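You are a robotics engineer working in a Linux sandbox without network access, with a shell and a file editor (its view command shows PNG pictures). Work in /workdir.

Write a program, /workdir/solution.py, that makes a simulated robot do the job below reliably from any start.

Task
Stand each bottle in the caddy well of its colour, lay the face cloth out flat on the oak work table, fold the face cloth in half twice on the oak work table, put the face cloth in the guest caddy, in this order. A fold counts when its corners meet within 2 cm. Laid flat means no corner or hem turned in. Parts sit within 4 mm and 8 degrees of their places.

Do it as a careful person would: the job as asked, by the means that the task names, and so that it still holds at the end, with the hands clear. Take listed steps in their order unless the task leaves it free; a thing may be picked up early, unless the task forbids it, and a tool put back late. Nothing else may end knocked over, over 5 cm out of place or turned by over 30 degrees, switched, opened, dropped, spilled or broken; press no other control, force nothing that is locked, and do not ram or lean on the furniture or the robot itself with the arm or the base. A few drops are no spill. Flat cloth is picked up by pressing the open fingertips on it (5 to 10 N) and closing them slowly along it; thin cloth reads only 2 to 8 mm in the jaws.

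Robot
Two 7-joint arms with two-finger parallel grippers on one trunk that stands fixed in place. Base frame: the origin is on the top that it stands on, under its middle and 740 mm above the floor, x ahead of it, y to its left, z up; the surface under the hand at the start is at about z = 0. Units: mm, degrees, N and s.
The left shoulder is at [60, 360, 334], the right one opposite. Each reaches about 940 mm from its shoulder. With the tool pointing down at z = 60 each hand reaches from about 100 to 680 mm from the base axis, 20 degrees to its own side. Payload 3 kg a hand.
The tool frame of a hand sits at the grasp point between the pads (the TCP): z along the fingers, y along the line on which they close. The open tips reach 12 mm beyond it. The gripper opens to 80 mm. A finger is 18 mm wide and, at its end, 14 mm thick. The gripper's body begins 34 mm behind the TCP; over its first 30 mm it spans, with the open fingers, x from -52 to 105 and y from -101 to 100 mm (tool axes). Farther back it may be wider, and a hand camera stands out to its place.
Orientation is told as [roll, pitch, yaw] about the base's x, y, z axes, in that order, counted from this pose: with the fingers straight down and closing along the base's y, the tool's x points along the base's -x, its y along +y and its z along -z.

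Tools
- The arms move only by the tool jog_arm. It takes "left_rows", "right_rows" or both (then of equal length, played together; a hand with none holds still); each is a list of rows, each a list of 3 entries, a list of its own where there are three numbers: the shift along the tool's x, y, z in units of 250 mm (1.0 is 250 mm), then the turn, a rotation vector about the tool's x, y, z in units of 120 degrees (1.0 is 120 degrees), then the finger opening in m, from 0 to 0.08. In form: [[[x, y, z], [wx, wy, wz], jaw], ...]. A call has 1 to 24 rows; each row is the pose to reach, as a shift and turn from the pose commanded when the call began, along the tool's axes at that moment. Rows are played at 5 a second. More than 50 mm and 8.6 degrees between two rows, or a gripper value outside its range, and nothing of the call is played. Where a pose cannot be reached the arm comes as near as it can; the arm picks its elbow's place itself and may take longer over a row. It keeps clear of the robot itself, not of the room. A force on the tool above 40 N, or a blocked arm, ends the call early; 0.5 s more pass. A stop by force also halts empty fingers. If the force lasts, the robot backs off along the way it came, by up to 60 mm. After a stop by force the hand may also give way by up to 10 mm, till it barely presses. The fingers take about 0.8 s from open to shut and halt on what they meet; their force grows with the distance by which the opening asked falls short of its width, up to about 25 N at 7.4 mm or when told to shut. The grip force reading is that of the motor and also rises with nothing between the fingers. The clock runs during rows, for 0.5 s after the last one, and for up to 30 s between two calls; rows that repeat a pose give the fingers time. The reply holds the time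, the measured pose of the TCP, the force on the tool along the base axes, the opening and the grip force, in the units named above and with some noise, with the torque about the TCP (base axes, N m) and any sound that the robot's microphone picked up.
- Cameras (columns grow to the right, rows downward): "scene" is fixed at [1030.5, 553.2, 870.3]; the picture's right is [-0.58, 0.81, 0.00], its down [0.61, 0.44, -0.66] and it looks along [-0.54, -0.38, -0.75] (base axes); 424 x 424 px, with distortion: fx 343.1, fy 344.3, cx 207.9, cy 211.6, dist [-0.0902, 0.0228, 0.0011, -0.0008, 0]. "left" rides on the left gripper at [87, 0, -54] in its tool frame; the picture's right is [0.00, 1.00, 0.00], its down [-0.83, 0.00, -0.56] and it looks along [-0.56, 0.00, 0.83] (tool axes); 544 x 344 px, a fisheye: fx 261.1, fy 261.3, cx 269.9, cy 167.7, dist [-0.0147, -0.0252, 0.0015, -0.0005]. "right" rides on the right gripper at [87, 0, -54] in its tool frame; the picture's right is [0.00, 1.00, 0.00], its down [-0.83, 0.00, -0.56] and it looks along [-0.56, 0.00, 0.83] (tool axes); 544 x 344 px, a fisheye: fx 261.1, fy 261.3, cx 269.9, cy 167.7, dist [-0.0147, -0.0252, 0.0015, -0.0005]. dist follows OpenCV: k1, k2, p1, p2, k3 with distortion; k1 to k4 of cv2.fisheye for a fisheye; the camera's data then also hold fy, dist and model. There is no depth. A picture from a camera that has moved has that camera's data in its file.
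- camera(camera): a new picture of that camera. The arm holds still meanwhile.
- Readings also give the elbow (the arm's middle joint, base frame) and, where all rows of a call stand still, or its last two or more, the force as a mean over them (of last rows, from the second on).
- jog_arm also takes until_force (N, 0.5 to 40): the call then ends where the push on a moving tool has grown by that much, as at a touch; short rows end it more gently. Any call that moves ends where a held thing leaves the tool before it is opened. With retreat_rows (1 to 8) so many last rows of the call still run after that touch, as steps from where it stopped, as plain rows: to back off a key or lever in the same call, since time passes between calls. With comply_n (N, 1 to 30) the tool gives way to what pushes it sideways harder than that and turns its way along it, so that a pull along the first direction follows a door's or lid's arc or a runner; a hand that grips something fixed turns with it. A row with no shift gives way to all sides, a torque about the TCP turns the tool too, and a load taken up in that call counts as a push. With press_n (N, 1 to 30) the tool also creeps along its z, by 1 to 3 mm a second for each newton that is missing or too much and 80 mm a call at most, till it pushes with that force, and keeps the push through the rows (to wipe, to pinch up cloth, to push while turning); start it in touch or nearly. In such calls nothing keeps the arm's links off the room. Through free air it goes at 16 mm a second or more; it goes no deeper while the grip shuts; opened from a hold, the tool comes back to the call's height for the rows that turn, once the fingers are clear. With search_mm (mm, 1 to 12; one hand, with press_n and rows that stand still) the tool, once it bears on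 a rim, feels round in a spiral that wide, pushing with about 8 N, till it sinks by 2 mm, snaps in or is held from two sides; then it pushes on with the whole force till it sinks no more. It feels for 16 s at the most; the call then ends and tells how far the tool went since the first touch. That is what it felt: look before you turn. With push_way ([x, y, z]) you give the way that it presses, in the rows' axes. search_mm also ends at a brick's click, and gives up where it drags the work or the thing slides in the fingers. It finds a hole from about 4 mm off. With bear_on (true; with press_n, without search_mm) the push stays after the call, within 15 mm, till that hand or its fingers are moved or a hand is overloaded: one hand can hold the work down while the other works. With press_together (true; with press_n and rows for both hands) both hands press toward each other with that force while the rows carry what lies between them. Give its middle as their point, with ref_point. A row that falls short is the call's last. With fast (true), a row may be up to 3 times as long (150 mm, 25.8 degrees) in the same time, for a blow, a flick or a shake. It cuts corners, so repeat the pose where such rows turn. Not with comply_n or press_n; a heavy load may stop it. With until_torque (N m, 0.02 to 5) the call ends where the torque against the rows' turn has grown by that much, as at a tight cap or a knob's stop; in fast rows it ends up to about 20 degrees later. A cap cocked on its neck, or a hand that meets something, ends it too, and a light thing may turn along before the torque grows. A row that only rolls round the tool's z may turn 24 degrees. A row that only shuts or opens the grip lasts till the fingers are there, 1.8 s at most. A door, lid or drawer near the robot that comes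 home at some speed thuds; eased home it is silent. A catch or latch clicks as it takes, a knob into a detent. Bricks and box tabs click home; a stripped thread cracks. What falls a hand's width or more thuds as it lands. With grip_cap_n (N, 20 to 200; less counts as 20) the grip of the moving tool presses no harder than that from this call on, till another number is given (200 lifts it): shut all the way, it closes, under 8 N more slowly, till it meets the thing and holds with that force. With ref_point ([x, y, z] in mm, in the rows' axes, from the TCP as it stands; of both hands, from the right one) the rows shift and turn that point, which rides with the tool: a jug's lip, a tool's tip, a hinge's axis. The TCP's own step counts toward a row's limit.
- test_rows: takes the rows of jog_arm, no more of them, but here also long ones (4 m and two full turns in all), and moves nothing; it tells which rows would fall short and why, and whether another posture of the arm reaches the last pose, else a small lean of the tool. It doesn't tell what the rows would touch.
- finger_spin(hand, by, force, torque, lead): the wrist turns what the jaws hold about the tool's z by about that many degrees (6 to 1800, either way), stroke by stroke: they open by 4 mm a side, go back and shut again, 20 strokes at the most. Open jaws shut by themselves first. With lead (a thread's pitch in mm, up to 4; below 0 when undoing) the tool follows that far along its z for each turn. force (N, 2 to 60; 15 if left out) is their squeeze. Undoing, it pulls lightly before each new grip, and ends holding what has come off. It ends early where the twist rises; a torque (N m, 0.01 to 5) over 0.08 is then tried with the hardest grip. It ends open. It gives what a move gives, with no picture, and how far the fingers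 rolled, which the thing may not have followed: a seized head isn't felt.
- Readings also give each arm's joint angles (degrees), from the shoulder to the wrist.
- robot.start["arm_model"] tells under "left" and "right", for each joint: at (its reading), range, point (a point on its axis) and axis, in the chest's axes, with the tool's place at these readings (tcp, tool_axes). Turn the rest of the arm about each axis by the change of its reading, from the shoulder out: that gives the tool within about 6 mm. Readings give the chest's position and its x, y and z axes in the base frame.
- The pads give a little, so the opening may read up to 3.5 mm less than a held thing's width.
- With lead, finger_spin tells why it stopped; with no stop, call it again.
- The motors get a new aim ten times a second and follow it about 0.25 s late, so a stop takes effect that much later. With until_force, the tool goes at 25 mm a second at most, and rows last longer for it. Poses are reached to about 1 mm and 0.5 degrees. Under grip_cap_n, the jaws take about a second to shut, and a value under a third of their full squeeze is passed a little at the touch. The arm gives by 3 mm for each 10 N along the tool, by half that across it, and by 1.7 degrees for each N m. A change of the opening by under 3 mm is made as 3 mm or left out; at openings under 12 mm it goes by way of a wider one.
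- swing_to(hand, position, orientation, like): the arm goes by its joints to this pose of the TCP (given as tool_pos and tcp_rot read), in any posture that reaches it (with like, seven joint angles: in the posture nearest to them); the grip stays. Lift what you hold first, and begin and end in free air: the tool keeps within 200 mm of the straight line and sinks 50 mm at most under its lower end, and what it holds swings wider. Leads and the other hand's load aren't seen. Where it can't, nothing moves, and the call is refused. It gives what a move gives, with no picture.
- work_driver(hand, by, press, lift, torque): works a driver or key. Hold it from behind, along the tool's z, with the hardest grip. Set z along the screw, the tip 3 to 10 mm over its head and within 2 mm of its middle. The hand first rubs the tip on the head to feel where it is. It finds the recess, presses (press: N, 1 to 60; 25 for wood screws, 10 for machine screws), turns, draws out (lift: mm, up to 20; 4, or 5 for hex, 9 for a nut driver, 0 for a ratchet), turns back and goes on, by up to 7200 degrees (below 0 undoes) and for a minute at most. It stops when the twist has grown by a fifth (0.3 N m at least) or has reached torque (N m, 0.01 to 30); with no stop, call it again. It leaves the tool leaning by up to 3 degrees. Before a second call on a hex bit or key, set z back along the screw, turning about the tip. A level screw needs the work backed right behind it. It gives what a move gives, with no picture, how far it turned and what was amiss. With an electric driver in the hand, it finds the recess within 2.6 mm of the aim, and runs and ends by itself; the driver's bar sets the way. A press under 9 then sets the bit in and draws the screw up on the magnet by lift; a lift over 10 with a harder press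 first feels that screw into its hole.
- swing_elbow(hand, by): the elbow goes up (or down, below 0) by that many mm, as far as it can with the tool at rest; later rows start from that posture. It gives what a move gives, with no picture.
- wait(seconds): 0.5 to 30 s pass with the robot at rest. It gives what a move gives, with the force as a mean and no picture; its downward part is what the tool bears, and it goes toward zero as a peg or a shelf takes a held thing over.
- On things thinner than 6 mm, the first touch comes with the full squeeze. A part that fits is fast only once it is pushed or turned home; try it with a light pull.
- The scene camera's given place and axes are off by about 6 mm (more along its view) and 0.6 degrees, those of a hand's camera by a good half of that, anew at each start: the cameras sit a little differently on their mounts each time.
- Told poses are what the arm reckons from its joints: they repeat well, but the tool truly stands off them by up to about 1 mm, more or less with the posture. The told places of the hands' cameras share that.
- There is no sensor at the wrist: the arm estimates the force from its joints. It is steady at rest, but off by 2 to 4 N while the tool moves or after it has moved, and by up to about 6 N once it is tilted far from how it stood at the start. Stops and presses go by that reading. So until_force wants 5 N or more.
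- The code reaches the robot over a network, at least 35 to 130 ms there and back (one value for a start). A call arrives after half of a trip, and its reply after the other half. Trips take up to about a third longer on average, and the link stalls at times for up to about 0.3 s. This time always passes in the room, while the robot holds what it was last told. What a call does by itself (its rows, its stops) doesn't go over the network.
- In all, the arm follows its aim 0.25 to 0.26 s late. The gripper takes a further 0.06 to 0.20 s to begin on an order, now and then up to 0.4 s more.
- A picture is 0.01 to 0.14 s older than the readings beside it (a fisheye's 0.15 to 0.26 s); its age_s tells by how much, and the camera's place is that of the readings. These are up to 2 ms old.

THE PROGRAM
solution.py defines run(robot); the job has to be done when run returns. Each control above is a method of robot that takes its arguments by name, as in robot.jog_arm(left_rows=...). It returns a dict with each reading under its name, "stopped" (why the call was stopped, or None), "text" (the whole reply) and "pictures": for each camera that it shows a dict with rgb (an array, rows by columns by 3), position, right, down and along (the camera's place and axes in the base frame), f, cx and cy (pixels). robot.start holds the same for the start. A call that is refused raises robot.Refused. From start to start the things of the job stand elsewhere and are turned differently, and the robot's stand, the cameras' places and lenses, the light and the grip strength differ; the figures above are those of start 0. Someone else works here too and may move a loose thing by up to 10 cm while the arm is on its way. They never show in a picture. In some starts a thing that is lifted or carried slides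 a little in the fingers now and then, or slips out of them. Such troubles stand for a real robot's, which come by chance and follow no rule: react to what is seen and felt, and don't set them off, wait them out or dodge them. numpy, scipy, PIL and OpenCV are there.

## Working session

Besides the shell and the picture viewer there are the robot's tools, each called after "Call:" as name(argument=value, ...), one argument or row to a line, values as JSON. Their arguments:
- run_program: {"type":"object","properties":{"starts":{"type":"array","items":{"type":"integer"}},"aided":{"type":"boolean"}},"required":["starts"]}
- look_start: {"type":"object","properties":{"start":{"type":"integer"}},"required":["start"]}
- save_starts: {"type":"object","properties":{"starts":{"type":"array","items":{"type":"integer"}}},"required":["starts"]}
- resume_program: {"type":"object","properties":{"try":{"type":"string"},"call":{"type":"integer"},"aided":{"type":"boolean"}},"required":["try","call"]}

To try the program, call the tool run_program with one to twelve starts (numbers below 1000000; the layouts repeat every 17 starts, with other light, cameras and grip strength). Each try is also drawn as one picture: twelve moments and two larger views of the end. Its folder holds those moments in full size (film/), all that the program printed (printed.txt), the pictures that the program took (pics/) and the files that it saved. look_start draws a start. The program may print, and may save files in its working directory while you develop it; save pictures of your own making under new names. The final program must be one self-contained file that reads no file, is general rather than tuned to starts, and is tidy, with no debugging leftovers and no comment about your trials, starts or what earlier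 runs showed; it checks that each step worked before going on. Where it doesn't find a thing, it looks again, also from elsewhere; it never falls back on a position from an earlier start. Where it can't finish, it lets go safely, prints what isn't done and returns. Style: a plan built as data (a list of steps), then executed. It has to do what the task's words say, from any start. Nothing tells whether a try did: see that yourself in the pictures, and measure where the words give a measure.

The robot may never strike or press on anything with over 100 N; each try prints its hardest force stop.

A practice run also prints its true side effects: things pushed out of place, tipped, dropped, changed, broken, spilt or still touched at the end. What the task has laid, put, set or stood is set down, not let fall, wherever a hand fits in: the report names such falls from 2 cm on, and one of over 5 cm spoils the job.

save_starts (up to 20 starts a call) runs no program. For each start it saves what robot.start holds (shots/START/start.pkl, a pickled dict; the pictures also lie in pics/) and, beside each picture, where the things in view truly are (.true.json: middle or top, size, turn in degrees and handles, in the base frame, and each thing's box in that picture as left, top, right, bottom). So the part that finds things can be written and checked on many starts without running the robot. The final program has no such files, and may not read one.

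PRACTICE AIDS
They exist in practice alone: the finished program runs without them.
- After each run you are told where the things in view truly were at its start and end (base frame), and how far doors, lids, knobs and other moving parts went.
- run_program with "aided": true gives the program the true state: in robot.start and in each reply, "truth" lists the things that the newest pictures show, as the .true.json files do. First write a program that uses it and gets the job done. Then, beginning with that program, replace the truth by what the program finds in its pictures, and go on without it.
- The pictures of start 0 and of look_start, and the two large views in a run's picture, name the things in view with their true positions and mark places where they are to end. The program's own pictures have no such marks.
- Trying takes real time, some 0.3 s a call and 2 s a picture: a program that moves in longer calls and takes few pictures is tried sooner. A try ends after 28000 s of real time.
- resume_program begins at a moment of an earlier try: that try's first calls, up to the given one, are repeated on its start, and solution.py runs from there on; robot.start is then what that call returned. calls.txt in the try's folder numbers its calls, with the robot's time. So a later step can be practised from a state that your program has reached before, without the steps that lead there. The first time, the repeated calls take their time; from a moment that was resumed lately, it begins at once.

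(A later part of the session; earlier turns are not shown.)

Call:
run_program(
  starts=[320,321,322,323,324,325,326,327],
  aided=true,
)

```text
start 320: the program ran to its end; ended at 556 s after 269 calls; force stops 0; side effects: none; picture: runs/053_start320/film.png
truly, at the start (base frame, mm): after sun bottle middle [325.0, 373.0, 44.0], turned -96.0 degrees; bath foam bottle middle [416.0, 261.0, 44.0], turned -87.0 degrees; hand wash bottle middle [432.0, 456.0, 39.0], turned 152.0 degrees; bath salts bottle middle [337.0, 253.0, 37.0], turned -69.0 degrees; shampoo bottle middle [371.0, 317.0, 44.0], turned -60.0 degrees; face cloth middle [378.0, -9.0, 12.0], its own corners [[415.0, 112.0, 3.0], [324.0, 153.0, 3.0], [307.0, -135.0, 10.0], [432.0, -171.0, 3.0]], 43% lying open; oak work table top [303.0, 0.0, 0.0], turned -90.0 degrees; guest caddy top [290.0, -325.0, 5.0], turned -90.0 degrees; toiletries tray middle [371.0, 317.0, 6.0], turned -84.0 degrees
truly, at the end (base frame, mm): after sun bottle middle [446.0, -238.0, 44.0], turned -129.0 degrees; bath foam bottle middle [446.0, -281.0, 44.0], turned -87.0 degrees; hand wash bottle middle [446.0, -325.0, 44.0], turned -84.0 degrees; bath salts bottle middle [446.0, -368.0, 37.0], turned 25.0 degrees; shampoo bottle middle [446.0, -414.0, 44.0], turned -61.0 degrees; face cloth middle [384.0, -17.0, 12.0], its own corners [[417.0, 108.0, 3.0], [323.0, 145.0, 3.0], [314.0, -144.0, 11.0], [439.0, -181.0, 3.0]], 44% lying open; oak work table top [303.0, 0.0, 0.0], turned -90.0 degrees; guest caddy top [290.0, -325.0, 5.0], turned -90.0 degrees; guest caddy middle [328.0, -325.0, 14.0], turned -90.0 degrees; yellow t-shirt middle [591.0, -371.0, 32.0], its own corners (two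 of the hem, then the upper outer ends) [[512.0, -376.0, 1.0], [584.0, -367.0, 1.0], [640.0, -469.0, 1.0], [536.0, -294.0, 1.0]], the middle of its top edge [675.0, -393.0, 5.0], 20% lying open; toiletries tray middle [371.0, 317.0, 6.0], turned -84.0 degrees
stand bottle 1 of 5 in its well: it slipped out of the fingers
stand bottle 3 of 5 in its well: it slipped out of the fingers
stand bottle 3 of 5 in its well: it slipped out of the fingers
stand bottle 4 of 5 in its well: it slipped out of the fingers
stand bottle 4 of 5 in its well: it slipped out of the fingers
stand bottle 5 of 5 in its well: it slipped out of the fingers
The job is done.

start 321: the program ran to its end; ended at 642 s after 309 calls; force stops 0; side effects: none; picture: runs/053_start321/film.png
truly, at the start (base frame, mm): after sun bottle middle [313.0, 275.0, 44.0], turned -102.0 degrees; bath foam bottle middle [393.0, 155.0, 44.0], turned -93.0 degrees; hand wash bottle middle [354.0, 347.0, 39.0], turned 39.0 degrees; bath salts bottle middle [313.0, 155.0, 37.0], turned -75.0 degrees; shampoo bottle middle [353.0, 215.0, 44.0], turned -66.0 degrees; face cloth middle [345.0, -77.0, 12.0], its own corners [[398.0, 38.0, 3.0], [313.0, 91.0, 3.0], [257.0, -191.0, 10.0], [376.0, -245.0, 3.0]], 42% lying open; oak work table top [303.0, -100.0, 0.0], turned -90.0 degrees; guest caddy top [291.0, -425.0, 5.0], turned -90.0 degrees; toiletries tray middle [353.0, 215.0, 6.0], turned -90.0 degrees; yellow t-shirt middle [591.0, -471.0, 32.0], its own corners (two of the hem, then the upper outer ends) [[512.0, -475.0, 1.0], [584.0, -467.0, 1.0], [640.0, -569.0, 1.0], [536.0, -394.0, 1.0]], the middle of its top edge [675.0, -493.0, 5.0], 20% lying open; guest caddy middle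 [328.0, -425.0, 14.0], turned -90.0 degrees
truly, at the end (base frame, mm): after sun bottle middle [446.0, -336.0, 44.0], turned -75.0 degrees; bath foam bottle middle [445.0, -380.0, 44.0], turned 24.0 degrees; hand wash bottle middle [446.0, -424.0, 44.0], turned 57.0 degrees; bath salts bottle middle [446.0, -469.0, 37.0], turned -75.0 degrees; shampoo bottle middle [446.0, -513.0, 44.0], turned -66.0 degrees; face cloth middle [346.0, -77.0, 12.0], its own corners [[399.0, 38.0, 3.0], [317.0, 91.0, 3.0], [258.0, -192.0, 10.0], [376.0, -244.0, 3.0]], 42% lying open; oak work table top [303.0, -100.0, 0.0], turned -90.0 degrees; guest caddy top [291.0, -425.0, 5.0], turned -90.0 degrees; guest caddy middle [328.0, -425.0, 14.0], turned -90.0 degrees; yellow t-shirt middle [591.0, -471.0, 32.0], its own corners (two of the hem, then the upper outer ends) [[512.0, -475.0, 1.0], [584.0, -467.0, 1.0], [640.0, -569.0, 1.0], [536.0, -394.0, 1.0]], the middle of its top edge [675.0, -493.0, 5.0], 20% lying open
stand bottle 2 of 5 in its well: it slipped out of the fingers
stand bottle 3 of 5 in its well: it slipped out of the fingers
stand bottle 5 of 5 in its well: a hand was stopped on its way
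stand bottle 5 of 5 in its well: a hand was stopped on its way
stand bottle 5 of 5 in its well: a hand was stopped on its way
stand bottle 5 of 5 in its well: a hand was stopped on its way
stand bottle 5 of 5 in its well: the orange bottle was missed
stand bottle 5 of 5 in its well: the orange bottle was missed
stand bottle 5 of 5 in its well: the orange bottle was missed
stand bottle 5 of 5 in its well: a hand was stopped on its way
stand bottle 5 of 5 in its well: a hand was stopped on its way
stand bottle 5 of 5 in its well: the orange bottle was missed
stand bottle 5 of 5 in its well: the orange bottle was missed
stand bottle 5 of 5 in its well: the orange bottle was missed
stand bottle 5 of 5 in its well: the orange bottle was missed
stand bottle 5 of 5 in its well: a hand was stopped on its way
stand bottle 5 of 5 in its well: a hand was stopped on its way
stand bottle 5 of 5 in its well: a hand was stopped on its way
stand bottle 5 of 5 in its well: a hand was stopped on its way
stand bottle 5 of 5 in its well: a hand was stopped on its way
stand bottle 5 of 5 in its well: a hand was stopped on its way
The job is done.

start 322: the program ran to its end; ended at 1316 s after 725 calls; force stops 0; side effects: none; picture: runs/053_start322/film.png
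truly, at the start (base frame, mm): after sun bottle middle [306.0, 375.0, 44.0], turned -101.0 degrees; bath foam bottle middle [388.0, 257.0, 44.0], turned -92.0 degrees; hand wash bottle middle [454.0, 372.0, 39.0], turned -108.0 degrees; bath salts bottle middle [308.0, 255.0, 37.0], turned -74.0 degrees; shampoo bottle middle [347.0, 316.0, 44.0], turned -65.0 degrees; face cloth middle [375.0, -4.0, 12.0], its own corners [[428.0, 111.0, 3.0], [343.0, 164.0, 3.0], [288.0, -119.0, 10.0], [407.0, -172.0, 3.0]], 42% lying open; oak work table top [303.0, 0.0, 0.0], turned -90.0 degrees; guest caddy top [290.0, -325.0, 5.0], turned -90.0 degrees; toiletries tray middle [347.0, 316.0, 6.0], turned -89.0 degrees
truly, at the end (base frame, mm): after sun bottle middle [447.0, -237.0, 44.0], turned -151.0 degrees; bath foam bottle middle [446.0, -281.0, 44.0], turned -92.0 degrees; hand wash bottle middle [446.0, -324.0, 44.0], turned -122.0 degrees; bath salts bottle middle [525.0, 227.0, 14.0], turned 127.0 degrees; shampoo bottle middle [446.0, -414.0, 44.0], turned -65.0 degrees; face cloth middle [508.0, 42.0, 15.0], its own corners [[515.0, 38.0, 3.0], [406.0, 137.0, 3.0], [398.0, -71.0, 12.0], [558.0, -3.0, 3.0]], 46% lying open; oak work table top [303.0, 0.0, 0.0], turned -90.0 degrees; guest caddy top [290.0, -325.0, 5.0], turned -90.0 degrees; toiletries tray middle [347.0, 316.0, 6.0], turned -89.0 degrees
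stand bottle 1 of 5 in its well: it slipped out of the fingers
stand bottle 3 of 5 in its well: the pink bottle is hard to make out
stand bottle 3 of 5 in its well: it slipped out of the fingers
stand bottle 4 of 5 in its well: the pink bottle is hard to make out
stand bottle 4 of 5 in its well: the pink bottle was missed
stand bottle 4 of 5 in its well: the pink bottle is hard to make out
stand bottle 4 of 5 in its well: the pink bottle is hard to make out
stand bottle 4 of 5 in its well: the pink bottle is hard to make out
stand bottle 4 of 5 in its well: the pink bottle was missed
stand bottle 4 of 5 in its well: the pink bottle is hard to make out
stand bottle 4 of 5 in its well: the pink bottle is hard to make out
stand bottle 4 of 5 in its well: the pink bottle is hard to make out
stand bottle 4 of 5 in its well: the pink bottle is hard to make out
stand bottle 4 of 5 in its well: the pink bottle is hard to make out
stand bottle 4 of 5 in its well: the pink bottle is hard to make out
stand bottle 4 of 5 in its well: the pink bottle was missed
stand bottle 4 of 5 in its well: the pink bottle is hard to make out
stand bottle 4 of 5 in its well: the pink bottle is hard to make out
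stand bottle 4 of 5 in its well: the pink bottle is hard to make out
stand bottle 4 of 5 in its well: the pink bottle is hard to make out
stand bottle 4 of 5 in its well: the pink bottle is hard to make out
stand bottle 4 of 5 in its well: the pink bottle was missed
stand bottle 4 of 5 in its well: the pink bottle is hard to make out
stand bottle 4 of 5 in its well: a hand was stopped on its way
Stopped: no success with: stand bottle 5 of 5 in its well. Not done: stand bottle 5 of 5 in its well; look over the wells.

start 323: the program ran to its end; ended at 321 s after 173 calls; force stops 0; side effects: none; picture: runs/053_start323/film.png
truly, at the start (base frame, mm): after sun bottle middle [363.0, 375.0, 44.0], turned -102.0 degrees; bath foam bottle middle [443.0, 255.0, 44.0], turned -93.0 degrees; hand wash bottle middle [504.0, 411.0, 39.0], turned 60.0 degrees; bath salts bottle middle [363.0, 255.0, 37.0], turned -75.0 degrees; shampoo bottle middle [403.0, 315.0, 44.0], turned -66.0 degrees; face cloth middle [416.0, -17.0, 12.0], its own corners [[471.0, 97.0, 3.0], [387.0, 151.0, 3.0], [327.0, -130.0, 10.0], [445.0, -185.0, 3.0]], 43% lying open; oak work table top [353.0, 0.0, 0.0], turned -90.0 degrees; guest caddy top [341.0, -325.0, 5.0], turned -90.0 degrees; toiletries tray middle [403.0, 315.0, 6.0], turned -90.0 degrees
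truly, at the end (base frame, mm): after sun bottle middle [496.0, -237.0, 44.0], turned -135.0 degrees; bath foam bottle middle [496.0, -281.0, 44.0], turned -93.0 degrees; hand wash bottle middle [496.0, -325.0, 44.0], turned 22.0 degrees; bath salts bottle middle [496.0, -370.0, 37.0], turned -75.0 degrees; shampoo bottle middle [496.0, -413.0, 44.0], turned 78.0 degrees; face cloth middle [415.0, -17.0, 12.0], its own corners [[473.0, 101.0, 4.0], [383.0, 149.0, 3.0], [327.0, -132.0, 11.0], [445.0, -185.0, 3.0]], 44% lying open; oak work table top [353.0, 0.0, 0.0], turned -90.0 degrees; guest caddy top [341.0, -325.0, 5.0], turned -90.0 degrees; guest caddy middle [378.0, -325.0, 14.0], turned -90.0 degrees; yellow t-shirt middle [641.0, -371.0, 32.0], its own corners (two of the hem, then the upper outer ends) [[562.0, -375.0, 1.0], [634.0, -367.0, 1.0], [690.0, -469.0, 1.0], [586.0, -294.0, 1.0]], the middle of its top edge [725.0, -393.0, 5.0], 20% lying open; toiletries tray middle [403.0, 315.0, 6.0], turned -90.0 degrees
stand bottle 2 of 5 in its well: it slipped out of the fingers
stand bottle 3 of 5 in its well: it slipped out of the fingers
The job is done.

start 324: the program ran to its end; ended at 324 s after 172 calls; force stops 0; side effects: none; picture: runs/053_start324/film.png
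truly, at the start (base frame, mm): after sun bottle middle [333.0, 292.0, 44.0], turned -104.0 degrees; bath foam bottle middle [408.0, 169.0, 44.0], turned -95.0 degrees; hand wash bottle middle [413.0, 289.0, 44.0], turned -86.0 degrees; bath salts bottle middle [328.0, 172.0, 37.0], turned -77.0 degrees; shampoo bottle middle [371.0, 231.0, 44.0], turned -68.0 degrees; face cloth middle [306.0, -154.0, 14.0], its own corners [[365.0, -41.0, 3.0], [281.0, 13.0, 3.0], [215.0, -264.0, 11.0], [313.0, -313.0, 35.0]], 41% lying open; oak work table top [303.0, -100.0, 0.0], turned -90.0 degrees; guest caddy top [291.0, -425.0, 5.0], turned -90.0 degrees; toiletries tray middle [371.0, 231.0, 6.0], turned -92.0 degrees
truly, at the end (base frame, mm): after sun bottle middle [446.0, -337.0, 44.0], turned 121.0 degrees; bath foam bottle middle [447.0, -381.0, 44.0], turned -96.0 degrees; hand wash bottle middle [446.0, -426.0, 44.0], turned -86.0 degrees; bath salts bottle middle [446.0, -468.0, 37.0], turned -148.0 degrees; shampoo bottle middle [446.0, -513.0, 44.0], turned -69.0 degrees; face cloth middle [305.0, -153.0, 13.0], its own corners [[366.0, -38.0, 4.0], [279.0, 14.0, 3.0], [215.0, -265.0, 11.0], [315.0, -312.0, 34.0]], 42% lying open; oak work table top [303.0, -100.0, 0.0], turned -90.0 degrees; guest caddy top [291.0, -425.0, 5.0], turned -90.0 degrees; guest caddy middle [328.0, -425.0, 14.0], turned -90.0 degrees; yellow t-shirt middle [591.0, -471.0, 32.0], its own corners (two of the hem, then the upper outer ends) [[512.0, -475.0, 1.0], [584.0, -467.0, 1.0], [640.0, -569.0, 1.0], [536.0, -394.0, 1.0]], the middle of its top edge [675.0, -493.0, 5.0], 20% lying open
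stand bottle 1 of 5 in its well: it slipped out of the fingers
stand bottle 3 of 5 in its well: it slipped out of the fingers
The job is done.

start 325: the program ran to its end; ended at 339 s after 177 calls; force stops 0; side effects: none; picture: runs/053_start325/film.png
truly, at the start (base frame, mm): after sun bottle middle [377.0, 324.0, 44.0], turned -103.0 degrees; bath foam bottle middle [455.0, 202.0, 44.0], turned -94.0 degrees; hand wash bottle middle [481.0, 394.0, 39.0], turned -160.0 degrees; bath salts bottle middle [375.0, 204.0, 37.0], turned -76.0 degrees; shampoo bottle middle [416.0, 263.0, 44.0], turned -67.0 degrees; face cloth middle [364.0, -104.0, 14.0], its own corners [[428.0, 6.0, 3.0], [347.0, 65.0, 3.0], [267.0, -209.0, 11.0], [363.0, -264.0, 36.0]], 42% lying open; oak work table top [353.0, -50.0, 0.0], turned -90.0 degrees; guest caddy top [340.0, -375.0, 5.0], turned -90.0 degrees; yellow t-shirt middle [641.0, -421.0, 32.0], its own corners (two of the hem, then the upper outer ends) [[562.0, -426.0, 1.0], [634.0, -417.0, 1.0], [690.0, -519.0, 1.0], [586.0, -344.0, 1.0]], the middle of its top edge [725.0, -443.0, 5.0], 20% lying open; toiletries tray middle [416.0, 263.0, 6.0], turned -91.0 degrees; guest caddy middle [378.0, -375.0, 14.0], turned -90.0 degrees
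truly, at the end (base frame, mm): after sun bottle middle [496.0, -288.0, 44.0], turned -59.0 degrees; bath foam bottle middle [496.0, -330.0, 44.0], turned 141.0 degrees; hand wash bottle middle [496.0, -375.0, 44.0], turned 163.0 degrees; bath salts bottle middle [495.0, -419.0, 37.0], turned -76.0 degrees; shampoo bottle middle [496.0, -463.0, 44.0], turned -67.0 degrees; face cloth middle [362.0, -98.0, 12.0], its own corners [[426.0, 17.0, 3.0], [334.0, 73.0, 3.0], [270.0, -212.0, 11.0], [371.0, -257.0, 30.0]], 43% lying open; oak work table top [353.0, -50.0, 0.0], turned -90.0 degrees; guest caddy top [340.0, -375.0, 5.0], turned -90.0 degrees; guest caddy middle [378.0, -375.0, 14.0], turned -90.0 degrees; yellow t-shirt middle [641.0, -421.0, 32.0], its own corners (two of the hem, then the upper outer ends) [[562.0, -426.0, 1.0], [634.0, -417.0, 1.0], [690.0, -519.0, 1.0], [586.0, -344.0, 1.0]], the middle of its top edge [725.0, -443.0, 5.0], 20% lying open
stand bottle 2 of 5 in its well: it slipped out of the fingers
stand bottle 3 of 5 in its well: it slipped out of the fingers
The job is done.

start 326: the program ran to its end; ended at 300 s after 165 calls; force stops 0; side effects: none; picture: runs/053_start326/film.png
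truly, at the start (base frame, mm): after sun bottle middle [311.0, 320.0, 44.0], turned -100.0 degrees; bath foam bottle middle [396.0, 203.0, 44.0], turned -91.0 degrees; hand wash bottle middle [405.0, 411.0, 39.0], turned -153.0 degrees; bath salts bottle middle [316.0, 200.0, 37.0], turned -73.0 degrees; shampoo bottle middle [354.0, 262.0, 44.0], turned -64.0 degrees; face cloth middle [315.0, -39.0, 12.0], its own corners [[377.0, 72.0, 3.0], [297.0, 131.0, 3.0], [218.0, -146.0, 10.0], [332.0, -209.0, 3.0]], 42% lying open; oak work table top [303.0, -50.0, 0.0], turned -90.0 degrees; guest caddy top [290.0, -375.0, 5.0], turned -90.0 degrees; toiletries tray middle [354.0, 262.0, 6.0], turned -88.0 degrees
truly, at the end (base frame, mm): after sun bottle middle [446.0, -288.0, 44.0], turned -100.0 degrees; bath foam bottle middle [446.0, -331.0, 44.0], turned -90.0 degrees; hand wash bottle middle [447.0, -375.0, 44.0], turned 167.0 degrees; bath salts bottle middle [447.0, -419.0, 37.0], turned -28.0 degrees; shampoo bottle middle [447.0, -464.0, 44.0], turned -64.0 degrees; face cloth middle [315.0, -39.0, 12.0], its own corners [[378.0, 69.0, 3.0], [300.0, 130.0, 3.0], [218.0, -146.0, 10.0], [332.0, -209.0, 3.0]], 43% lying open; oak work table top [303.0, -50.0, 0.0], turned -90.0 degrees; guest caddy top [290.0, -375.0, 5.0], turned -90.0 degrees; guest caddy middle [328.0, -375.0, 14.0], turned -90.0 degrees; yellow t-shirt middle [591.0, -421.0, 32.0], its own corners (two of the hem, then the upper outer ends) [[512.0, -426.0, 1.0], [584.0, -417.0, 1.0], [640.0, -519.0, 1.0], [536.0, -344.0, 1.0]], the middle of its top edge [675.0, -443.0, 5.0], 20% lying open
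stand bottle 1 of 5 in its well: it slipped out of the fingers
stand bottle 3 of 5 in its well: it slipped out of the fingers
The job is done.

start 327: the program ran to its end; ended at 353 s after 175 calls; force stops 0; side effects: none; picture: runs/053_start327/film.png
truly, at the start (base frame, mm): after sun bottle middle [363.0, 275.0, 44.0], turned -102.0 degrees; bath foam bottle middle [443.0, 155.0, 44.0], turned -93.0 degrees; hand wash bottle middle [462.0, 367.0, 39.0], turned -19.0 degrees; bath salts bottle middle [363.0, 155.0, 37.0], turned -75.0 degrees; shampoo bottle middle [403.0, 215.0, 44.0], turned -66.0 degrees; face cloth middle [411.0, -97.0, 12.0], its own corners [[455.0, 22.0, 3.0], [367.0, 68.0, 3.0], [332.0, -218.0, 10.0], [455.0, -262.0, 3.0]], 43% lying open; oak work table top [353.0, -100.0, 0.0], turned -90.0 degrees; guest caddy top [341.0, -425.0, 5.0], turned -90.0 degrees; toiletries tray middle [403.0, 215.0, 6.0], turned -90.0 degrees; yellow t-shirt middle [641.0, -471.0, 32.0], its own corners (two of the hem, then the upper outer ends) [[562.0, -475.0, 1.0], [634.0, -467.0, 1.0], [690.0, -569.0, 1.0], [586.0, -394.0, 1.0]], the middle of its top edge [725.0, -493.0, 5.0], 20% lying open; guest caddy middle [378.0, -425.0, 14.0], turned -90.0 degrees
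truly, at the end (base frame, mm): after sun bottle middle [496.0, -338.0, 44.0], turned -98.0 degrees; bath foam bottle middle [497.0, -380.0, 44.0], turned -103.0 degrees; hand wash bottle middle [496.0, -426.0, 44.0], turned 170.0 degrees; bath salts bottle middle [497.0, -469.0, 37.0], turned -80.0 degrees; shampoo bottle middle [496.0, -514.0, 44.0], turned -66.0 degrees; face cloth middle [411.0, -97.0, 12.0], its own corners [[455.0, 22.0, 3.0], [367.0, 68.0, 4.0], [332.0, -218.0, 11.0], [455.0, -261.0, 3.0]], 43% lying open; oak work table top [353.0, -100.0, 0.0], turned -90.0 degrees; guest caddy top [341.0, -425.0, 5.0], turned -90.0 degrees; guest caddy middle [378.0, -425.0, 14.0], turned -90.0 degrees; yellow t-shirt middle [641.0, -471.0, 32.0], its own corners (two of the hem, then the upper outer ends) [[562.0, -475.0, 1.0], [634.0, -467.0, 1.0], [690.0, -569.0, 1.0], [586.0, -394.0, 1.0]], the middle of its top edge [725.0, -493.0, 5.0], 20% lying open
stand bottle 2 of 5 in its well: it slipped out of the fingers
stand bottle 3 of 5 in its well: it slipped out of the fingers
stand bottle 5 of 5 in its well: it slipped out of the fingers
stand bottle 5 of 5 in its well: it slipped out of the fingers
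The job is done.
```

```bash
cd /workdir; for d in runs/053*; do echo "== $d"; grep -E "\] (set down|SETBACK|FAULT|! )" $d/log.txt | grep -v "FAULT\|push" | sed 's/^[^]]*] //; s/  */ /g' | cut -c1-120; done
```

```text
== runs/053_start320
SETBACK stand bottle 1 of 5 in its well it slipped out of the fingers 
set down pink [ 558. 48. 15.59 0. -0.4 -155.67] TRUE [417.0, 162.0] -6.0 tilt 90
set down pink [558. 48. 41.5 0. 67.9 204.33] TRUE [549.0, 45.0] -6.0 tilt 90
set down pink [558. 48. 18.68 0. -0.3 204.3 ] TRUE [611.0, 70.0] -6.0 tilt 90
! jog_arm ['stopped in row 24 (right hand): the held thing left the tool; the commanded pose is now the measured one'] 
SETBACK stand bottle 3 of 5 in its well it slipped out of the fingers 
set down pink [558. 48. 42.14 0. 68. 204.33] TRUE [539.0, 52.0] -6.0 tilt 90
! jog_arm ['heard: thud'] 
SETBACK stand bottle 3 of 5 in its well it slipped out of the fingers 
set down pink [558. 48. 20.64 0. 34.8 204.45] TRUE [484.0, -168.0] -5.0 tilt 90
set down pink [558. 48. 41.86 0. 68. 204.33] TRUE [552.0, 37.0] 0.0 tilt 90
set down orange [558. 48. 47.67 0. 20. -32.07] TRUE [325.0, 374.0] 5.0 tilt 1
! jog_arm ['stopped in row 5 (left hand): the held thing left the tool; the commanded pose is now the measured one'] 
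SETBACK stand bottle 4 of 5 in its well it slipped out of the fingers 
set down orange [558. 48. 48.22 0. 20.1 -32.07] TRUE [328.0, 383.0] 5.0 tilt 1
! jog_arm ['stopped in row 5 (left hand): the held thing left the tool; the commanded pose is now the measured one'] 
SETBACK stand bottle 4 of 5 in its well it slipped out of the fingers 
set down orange [558. 48. 48.15 0. 19.9 -32.07] TRUE [328.0, 390.0] 5.0 tilt 1
set down green [558. 48. 52.3 0. -0.2 -32.07] TRUE [432.0, 455.0] 0.0 tilt 0
! jog_arm ['heard: thud', 'stopped in row 16 (left hand): the held thing left the tool; the commanded pose is now the me
SETBACK stand bottle 5 of 5 in its well it slipped out of the fingers 
set down green [558. 48. 18.12 0. -0.3 204.31] TRUE [479.0, 9.0] -3.0 tilt 90
set down green [558. 48. 47.38 0. 67.7 204.33] TRUE [548.0, 45.0] -4.0 tilt 90
== runs/053_start321
! jog_arm ['heard: thud'] 
SETBACK stand bottle 2 of 5 in its well it slipped out of the fingers 
! jog_arm ['heard: thud'] 
SETBACK stand bottle 3 of 5 in its well it slipped out of the fingers 
set down blue [558. 48. 19.16 0. -0.1 24.33] TRUE [427.0, -21.0] -2.0 tilt 90
set down blue [558. 48. 48.09 0. 68. 204.33] TRUE [549.0, 44.0] -2.0 tilt 90
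set down blue [558. 48. 48.4 0. 68.1 204.33] TRUE [597.0, 63.0] 0.0 tilt 90
! jog_arm ['right hand out of reach, approached as far as the arm can: row 9 (row 9: the arm is stretched; short by 4.0 
SETBACK stand bottle 5 of 5 in its well a hand was stopped on its way 
! jog_arm ['right hand out of reach, approached as far as the arm can: row 2 (row 2: the arm is stretched; short by 25.0
SETBACK stand bottle 5 of 5 in its well a hand was stopped on its way 
! jog_arm ['right hand out of reach, approached as far as the arm can: row 9 (row 9: the arm is stretched; short by 2.0 
SETBACK stand bottle 5 of 5 in its well a hand was stopped on its way 
! jog_arm ['right hand out of reach, approached as far as the arm can: row 2 (row 2: the arm is stretched; short by 26.0
SETBACK stand bottle 5 of 5 in its well a hand was stopped on its way 
SETBACK stand bottle 5 of 5 in its well the orange bottle was missed 
SETBACK stand bottle 5 of 5 in its well the orange bottle was missed 
SETBACK stand bottle 5 of 5 in its well the orange bottle was missed 
! jog_arm ['right hand out of reach, approached as far as the arm can: row 8 (row 8: the arm is stretched; short by 2.0 
SETBACK stand bottle 5 of 5 in its well a hand was stopped on its way 
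! jog_arm ['right hand out of reach, approached as far as the arm can: row 2 (row 2: the arm is stretched; short by 25.0
SETBACK stand bottle 5 of 5 in its well a hand was stopped on its way 
SETBACK stand bottle 5 of 5 in its well the orange bottle was missed 
SETBACK stand bottle 5 of 5 in its well the orange bottle was missed 
SETBACK stand bottle 5 of 5 in its well the orange bottle was missed 
SETBACK stand bottle 5 of 5 in its well the orange bottle was missed 
! jog_arm ['right hand out of reach, approached as far as the arm can: row 8 (row 8: the arm is stretched; short by 2.0 
SETBACK stand bottle 5 of 5 in its well a hand was stopped on its way 
! jog_arm ['right hand out of reach, approached as far as the arm can: row 2 (row 2: the arm is stretched; short by 25.0
SETBACK stand bottle 5 of 5 in its well a hand was stopped on its way 
! jog_arm ['right hand out of reach, approached as far as the arm can: row 8 (row 8: the arm is stretched; short by 3.0 
SETBACK stand bottle 5 of 5 in its well a hand was stopped on its way 
! jog_arm ['right hand out of reach, approached as far as the arm can: row 2 (row 2: the arm is stretched; short by 26.0
SETBACK stand bottle 5 of 5 in its well a hand was stopped on its way 
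! jog_arm ['right hand out of reach, approached as far as the arm can: row 8 (row 8: the arm is stretched; short by 2.0 
SETBACK stand bottle 5 of 5 in its well a hand was stopped on its way 
! jog_arm ['right hand out of reach, approached as far as the arm can: row 2 (row 2: the arm is stretched; short by 25.0
SETBACK stand bottle 5 of 5 in its well a hand was stopped on its way 
set down orange [ 558. 48. 25.75 0. 20. -155.67] TRUE [393.0, 342.0] -2.0 tilt 90
set down orange [558. 48. 48.07 0. 68. 204.33] TRUE [548.0, 43.0] -2.0 tilt 90
== runs/053_start322
SETBACK stand bottle 1 of 5 in its well it slipped out of the fingers 
set down pink [558. 48. 16.38 0. 0. 204.33] TRUE [408.0, -20.0] 4.0 tilt 93
SETBACK stand bottle 3 of 5 in its well the pink bottle is hard to make out 
set down green [534. 252. 56.5 0. 0. -12.84] TRUE [454.0, 368.0] 0.0 tilt 0
! jog_arm ['heard: thud'] 
SETBACK stand bottle 3 of 5 in its well it slipped out of the fingers 
SETBACK stand bottle 4 of 5 in its well the pink bottle is hard to make out 
SETBACK stand bottle 4 of 5 in its well the pink bottle was missed 
SETBACK stand bottle 4 of 5 in its well the pink bottle is hard to make out 
SETBACK stand bottle 4 of 5 in its well the pink bottle is hard to make out 
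SETBACK stand bottle 4 of 5 in its well the pink bottle is hard to make out 
SETBACK stand bottle 4 of 5 in its well the pink bottle was missed 
SETBACK stand bottle 4 of 5 in its well the pink bottle is hard to make out 
SETBACK stand bottle 4 of 5 in its well the pink bottle is hard to make out 
SETBACK stand bottle 4 of 5 in its well the pink bottle is hard to make out 
SETBACK stand bottle 4 of 5 in its well the pink bottle is hard to make out 
SETBACK stand bottle 4 of 5 in its well the pink bottle is hard to make out 
SETBACK stand bottle 4 of 5 in its well the pink bottle is hard to make out 
SETBACK stand bottle 4 of 5 in its well the pink bottle was missed 
SETBACK stand bottle 4 of 5 in its well the pink bottle is hard to make out 
SETBACK stand bottle 4 of 5 in its well the pink bottle is hard to make out 
SETBACK stand bottle 4 of 5 in its well the pink bottle is hard to make out 
SETBACK stand bottle 4 of 5 in its well the pink bottle is hard to make out 
SETBACK stand bottle 4 of 5 in its well the pink bottle is hard to make out 
SETBACK stand bottle 4 of 5 in its well the pink bottle was missed 
SETBACK stand bottle 4 of 5 in its well the pink bottle is hard to make out 
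set down pink [534. 252. 26.1 0. -0.5 37.24] TRUE [583.0, 74.0] -5.0 tilt 109
set down orange [ 510. -132. 50.01 0. 29.9 -47.55] TRUE [306.0, 372.0] 5.0 tilt 0
! jog_arm ['left hand out of reach, approached as far as the arm can: row 2 (row 2: the arm is stretched; short by 6.0 m
SETBACK stand bottle 4 of 5 in its well a hand was stopped on its way 
set down pink [ 534. 234. 18.01 0. 0.1 -143.6 ] TRUE [521.0, 242.0] -2.0 tilt 90
set down pink [ 534. 234. 18.9 0. 0.1 -143.58] TRUE [526.0, 227.0] -3.0 tilt 90
set down pink [ 534. 234. 18.15 0. 0.1 -143.56] TRUE [521.0, 232.0] -2.0 tilt 90
set down pink [ 534. 234. 18.44 0. 0.1 -143.6 ] TRUE [524.0, 228.0] -3.0 tilt 90
set down pink [ 534. 234. 18.4 0. 0. -143.6] TRUE [529.0, 222.0] -3.0 tilt 90
set down pink [ 534. 234. 18.68 0. 0.2 -143.59] TRUE [526.0, 227.0] -3.0 tilt 90
set down pink [ 534. 234. 19.26 0. 0.4 -143.59] TRUE [524.0, 230.0] -2.0 tilt 90
set down pink [ 534. 234. 17.4 0. 0.1 -143.58] TRUE [524.0, 228.0] 0.0 tilt 90
set down pink [ 534. 234. 18.03 0. 0.1 -143.59] TRUE [527.0, 226.0] -3.0 tilt 90
set down pink [ 534. 234. 19.1 0. 0.2 -143.59] TRUE [526.0, 227.0] -4.0 tilt 90
set down pink [ 534. 234. 19.33 0. 0. -143.59] TRUE [526.0, 225.0] -5.0 tilt 90
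set down pink [ 534. 234. 18.31 0. 0.1 -143.59] TRUE [526.0, 227.0] -5.0 tilt 90
set down pink [ 534. 234. 18.51 0. 0.1 -143.59] TRUE [520.0, 234.0] -1.0 tilt 90
set down pink [ 534. 234. 17.78 0. 0.2 -143.59] TRUE [522.0, 230.0] -4.0 tilt 90
set down pink [ 534. 234. 18.73 0. -0.1 -143.6 ] TRUE [523.0, 229.0] -5.0 tilt 90
set down pink [ 534. 234. 18.47 0. 0.2 -143.59] TRUE [525.0, 229.0] -5.0 tilt 90
set down pink [ 534. 234. 18.33 0. 0. -143.59] TRUE [531.0, 222.0] -1.0 tilt 90
set down pink [ 534. 234. 18.32 0. 0. -143.59] TRUE [528.0, 223.0] -5.0 tilt 90
set down pink [ 534. 234. 18.06 0. 0.2 -143.57] TRUE [526.0, 228.0] -5.0 tilt 90
set down pink [ 534. 234. 18.5 0. 0. -143.59] TRUE [525.0, 227.0] -5.0 tilt 90
set down pink [ 534. 234. 18.38 0. 0.2 -143.6 ] TRUE [525.0, 228.0] -5.0 tilt 90
set down pink [ 534. 234. 18.28 0. -0.3 -143.59] TRUE [526.0, 228.0] -5.0 tilt 90
set down pink [ 534. 234. 19. 0. 0.4 -143.58] TRUE [524.0, 227.0] -5.0 tilt 90
set down pink [ 534. 234. 19.04 0. 0.3 -143.62] TRUE [525.0, 227.0] -5.0 tilt 90
== runs/053_start323
SETBACK stand bottle 2 of 5 in its well it slipped out of the fingers 
! jog_arm ['heard: thud'] 
SETBACK stand bottle 3 of 5 in its well it slipped out of the fingers 
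set down purple [588. 36. 18.29 0. 0.2 201.89] TRUE [401.0, 42.0] 10.0 tilt 90
set down purple [588. 36. 48.36 0. 68. 201.87] TRUE [580.0, 32.0] -5.0 tilt 90
set down orange [588. 36. 55.84 0. 10. -31.53] TRUE [363.0, 371.0] 5.0 tilt 0
set down green [588. 36. 59. 0. 0.2 -31.53] TRUE [504.0, 407.0] 0.0 tilt 0
== runs/053_start324
! jog_arm ['heard: thud'] 
SETBACK stand bottle 1 of 5 in its well it slipped out of the fingers 
! jog_arm ['heard: thud'] 
SETBACK stand bottle 3 of 5 in its well it slipped out of the fingers 
set down orange [558. 48. 17.87 0. 0.2 204.36] TRUE [331.0, -18.0] -5.0 tilt 77
set down orange [558. 48. 48.08 0. 68.1 204.33] TRUE [548.0, 35.0] -2.0 tilt 90
set down pink [558. 48. 19.5 0. 0.1 24.34] TRUE [333.0, 194.0] 3.0 tilt 90
set down pink [558. 48. 41.88 0. 68. 204.33] TRUE [546.0, 44.0] -2.0 tilt 90
== runs/053_start325
! jog_arm ['heard: thud'] 
SETBACK stand bottle 2 of 5 in its well it slipped out of the fingers 
! jog_arm ['heard: thud'] 
SETBACK stand bottle 3 of 5 in its well it slipped out of the fingers 
set down orange [564. 48. 18.85 0. -0.3 204.01] TRUE [491.0, -14.0] -3.0 tilt 90
set down orange [564. 48. 47.34 0. 68.2 203.99] TRUE [552.0, 46.0] -1.0 tilt 90
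set down blue [558. 48. 21.75 0. -0.1 204.33] TRUE [410.0, 35.0] -5.0 tilt 80
set down blue [558. 48. 47.73 0. 68.2 204.33] TRUE [546.0, 42.0] -5.0 tilt 90
set down green [558. 48. 56.23 0. 0.3 -32.07] TRUE [481.0, 394.0] 0.0 tilt 0
== runs/053_start326
SETBACK stand bottle 1 of 5 in its well it slipped out of the fingers 
! jog_arm ['heard: thud'] 
SETBACK stand bottle 3 of 5 in its well it slipped out of the fingers 
set down pink [558. 48. 17.79 0. -0.1 204.31] TRUE [443.0, -43.0] -4.0 tilt 90
set down pink [558. 48. 42.01 0. 68.3 204.33] TRUE [550.0, 39.0] -6.0 tilt 90
set down green [558. 48. 54.93 0. 0.2 -32.07] TRUE [405.0, 409.0] 0.0 tilt 1
== runs/053_start327
! jog_arm ['heard: thud'] 
SETBACK stand bottle 2 of 5 in its well it slipped out of the fingers 
set down blue [570. 48. 17.44 0. 0.1 203.66] TRUE [534.0, -122.0] -6.0 tilt 90
! jog_arm ['heard: thud'] 
SETBACK stand bottle 3 of 5 in its well it slipped out of the fingers 
set down blue [570. 48. 47.51 0. 68. 203.66] TRUE [562.0, 42.0] -6.0 tilt 90
set down green [570. 48. 53.05 0. 0.1 -31.46] TRUE [462.0, 369.0] 0.0 tilt 1
! jog_arm ['stopped in row 14 (left hand): the held thing left the tool; the commanded pose is now the measured one'] 
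SETBACK stand bottle 5 of 5 in its well it slipped out of the fingers 
set down green [570. 48. 16.76 0. -0.3 23.66] TRUE [575.0, 158.0] -6.0 tilt 90
! jog_arm ['stopped in row 15 (right hand): the held thing left the tool; the commanded pose is now the measured one'] 
SETBACK stand bottle 5 of 5 in its well it slipped out of the fingers 
set down green [570. 48. 47.86 0. 67.9 203.66] TRUE [578.0, 73.0] -6.0 tilt 90
```

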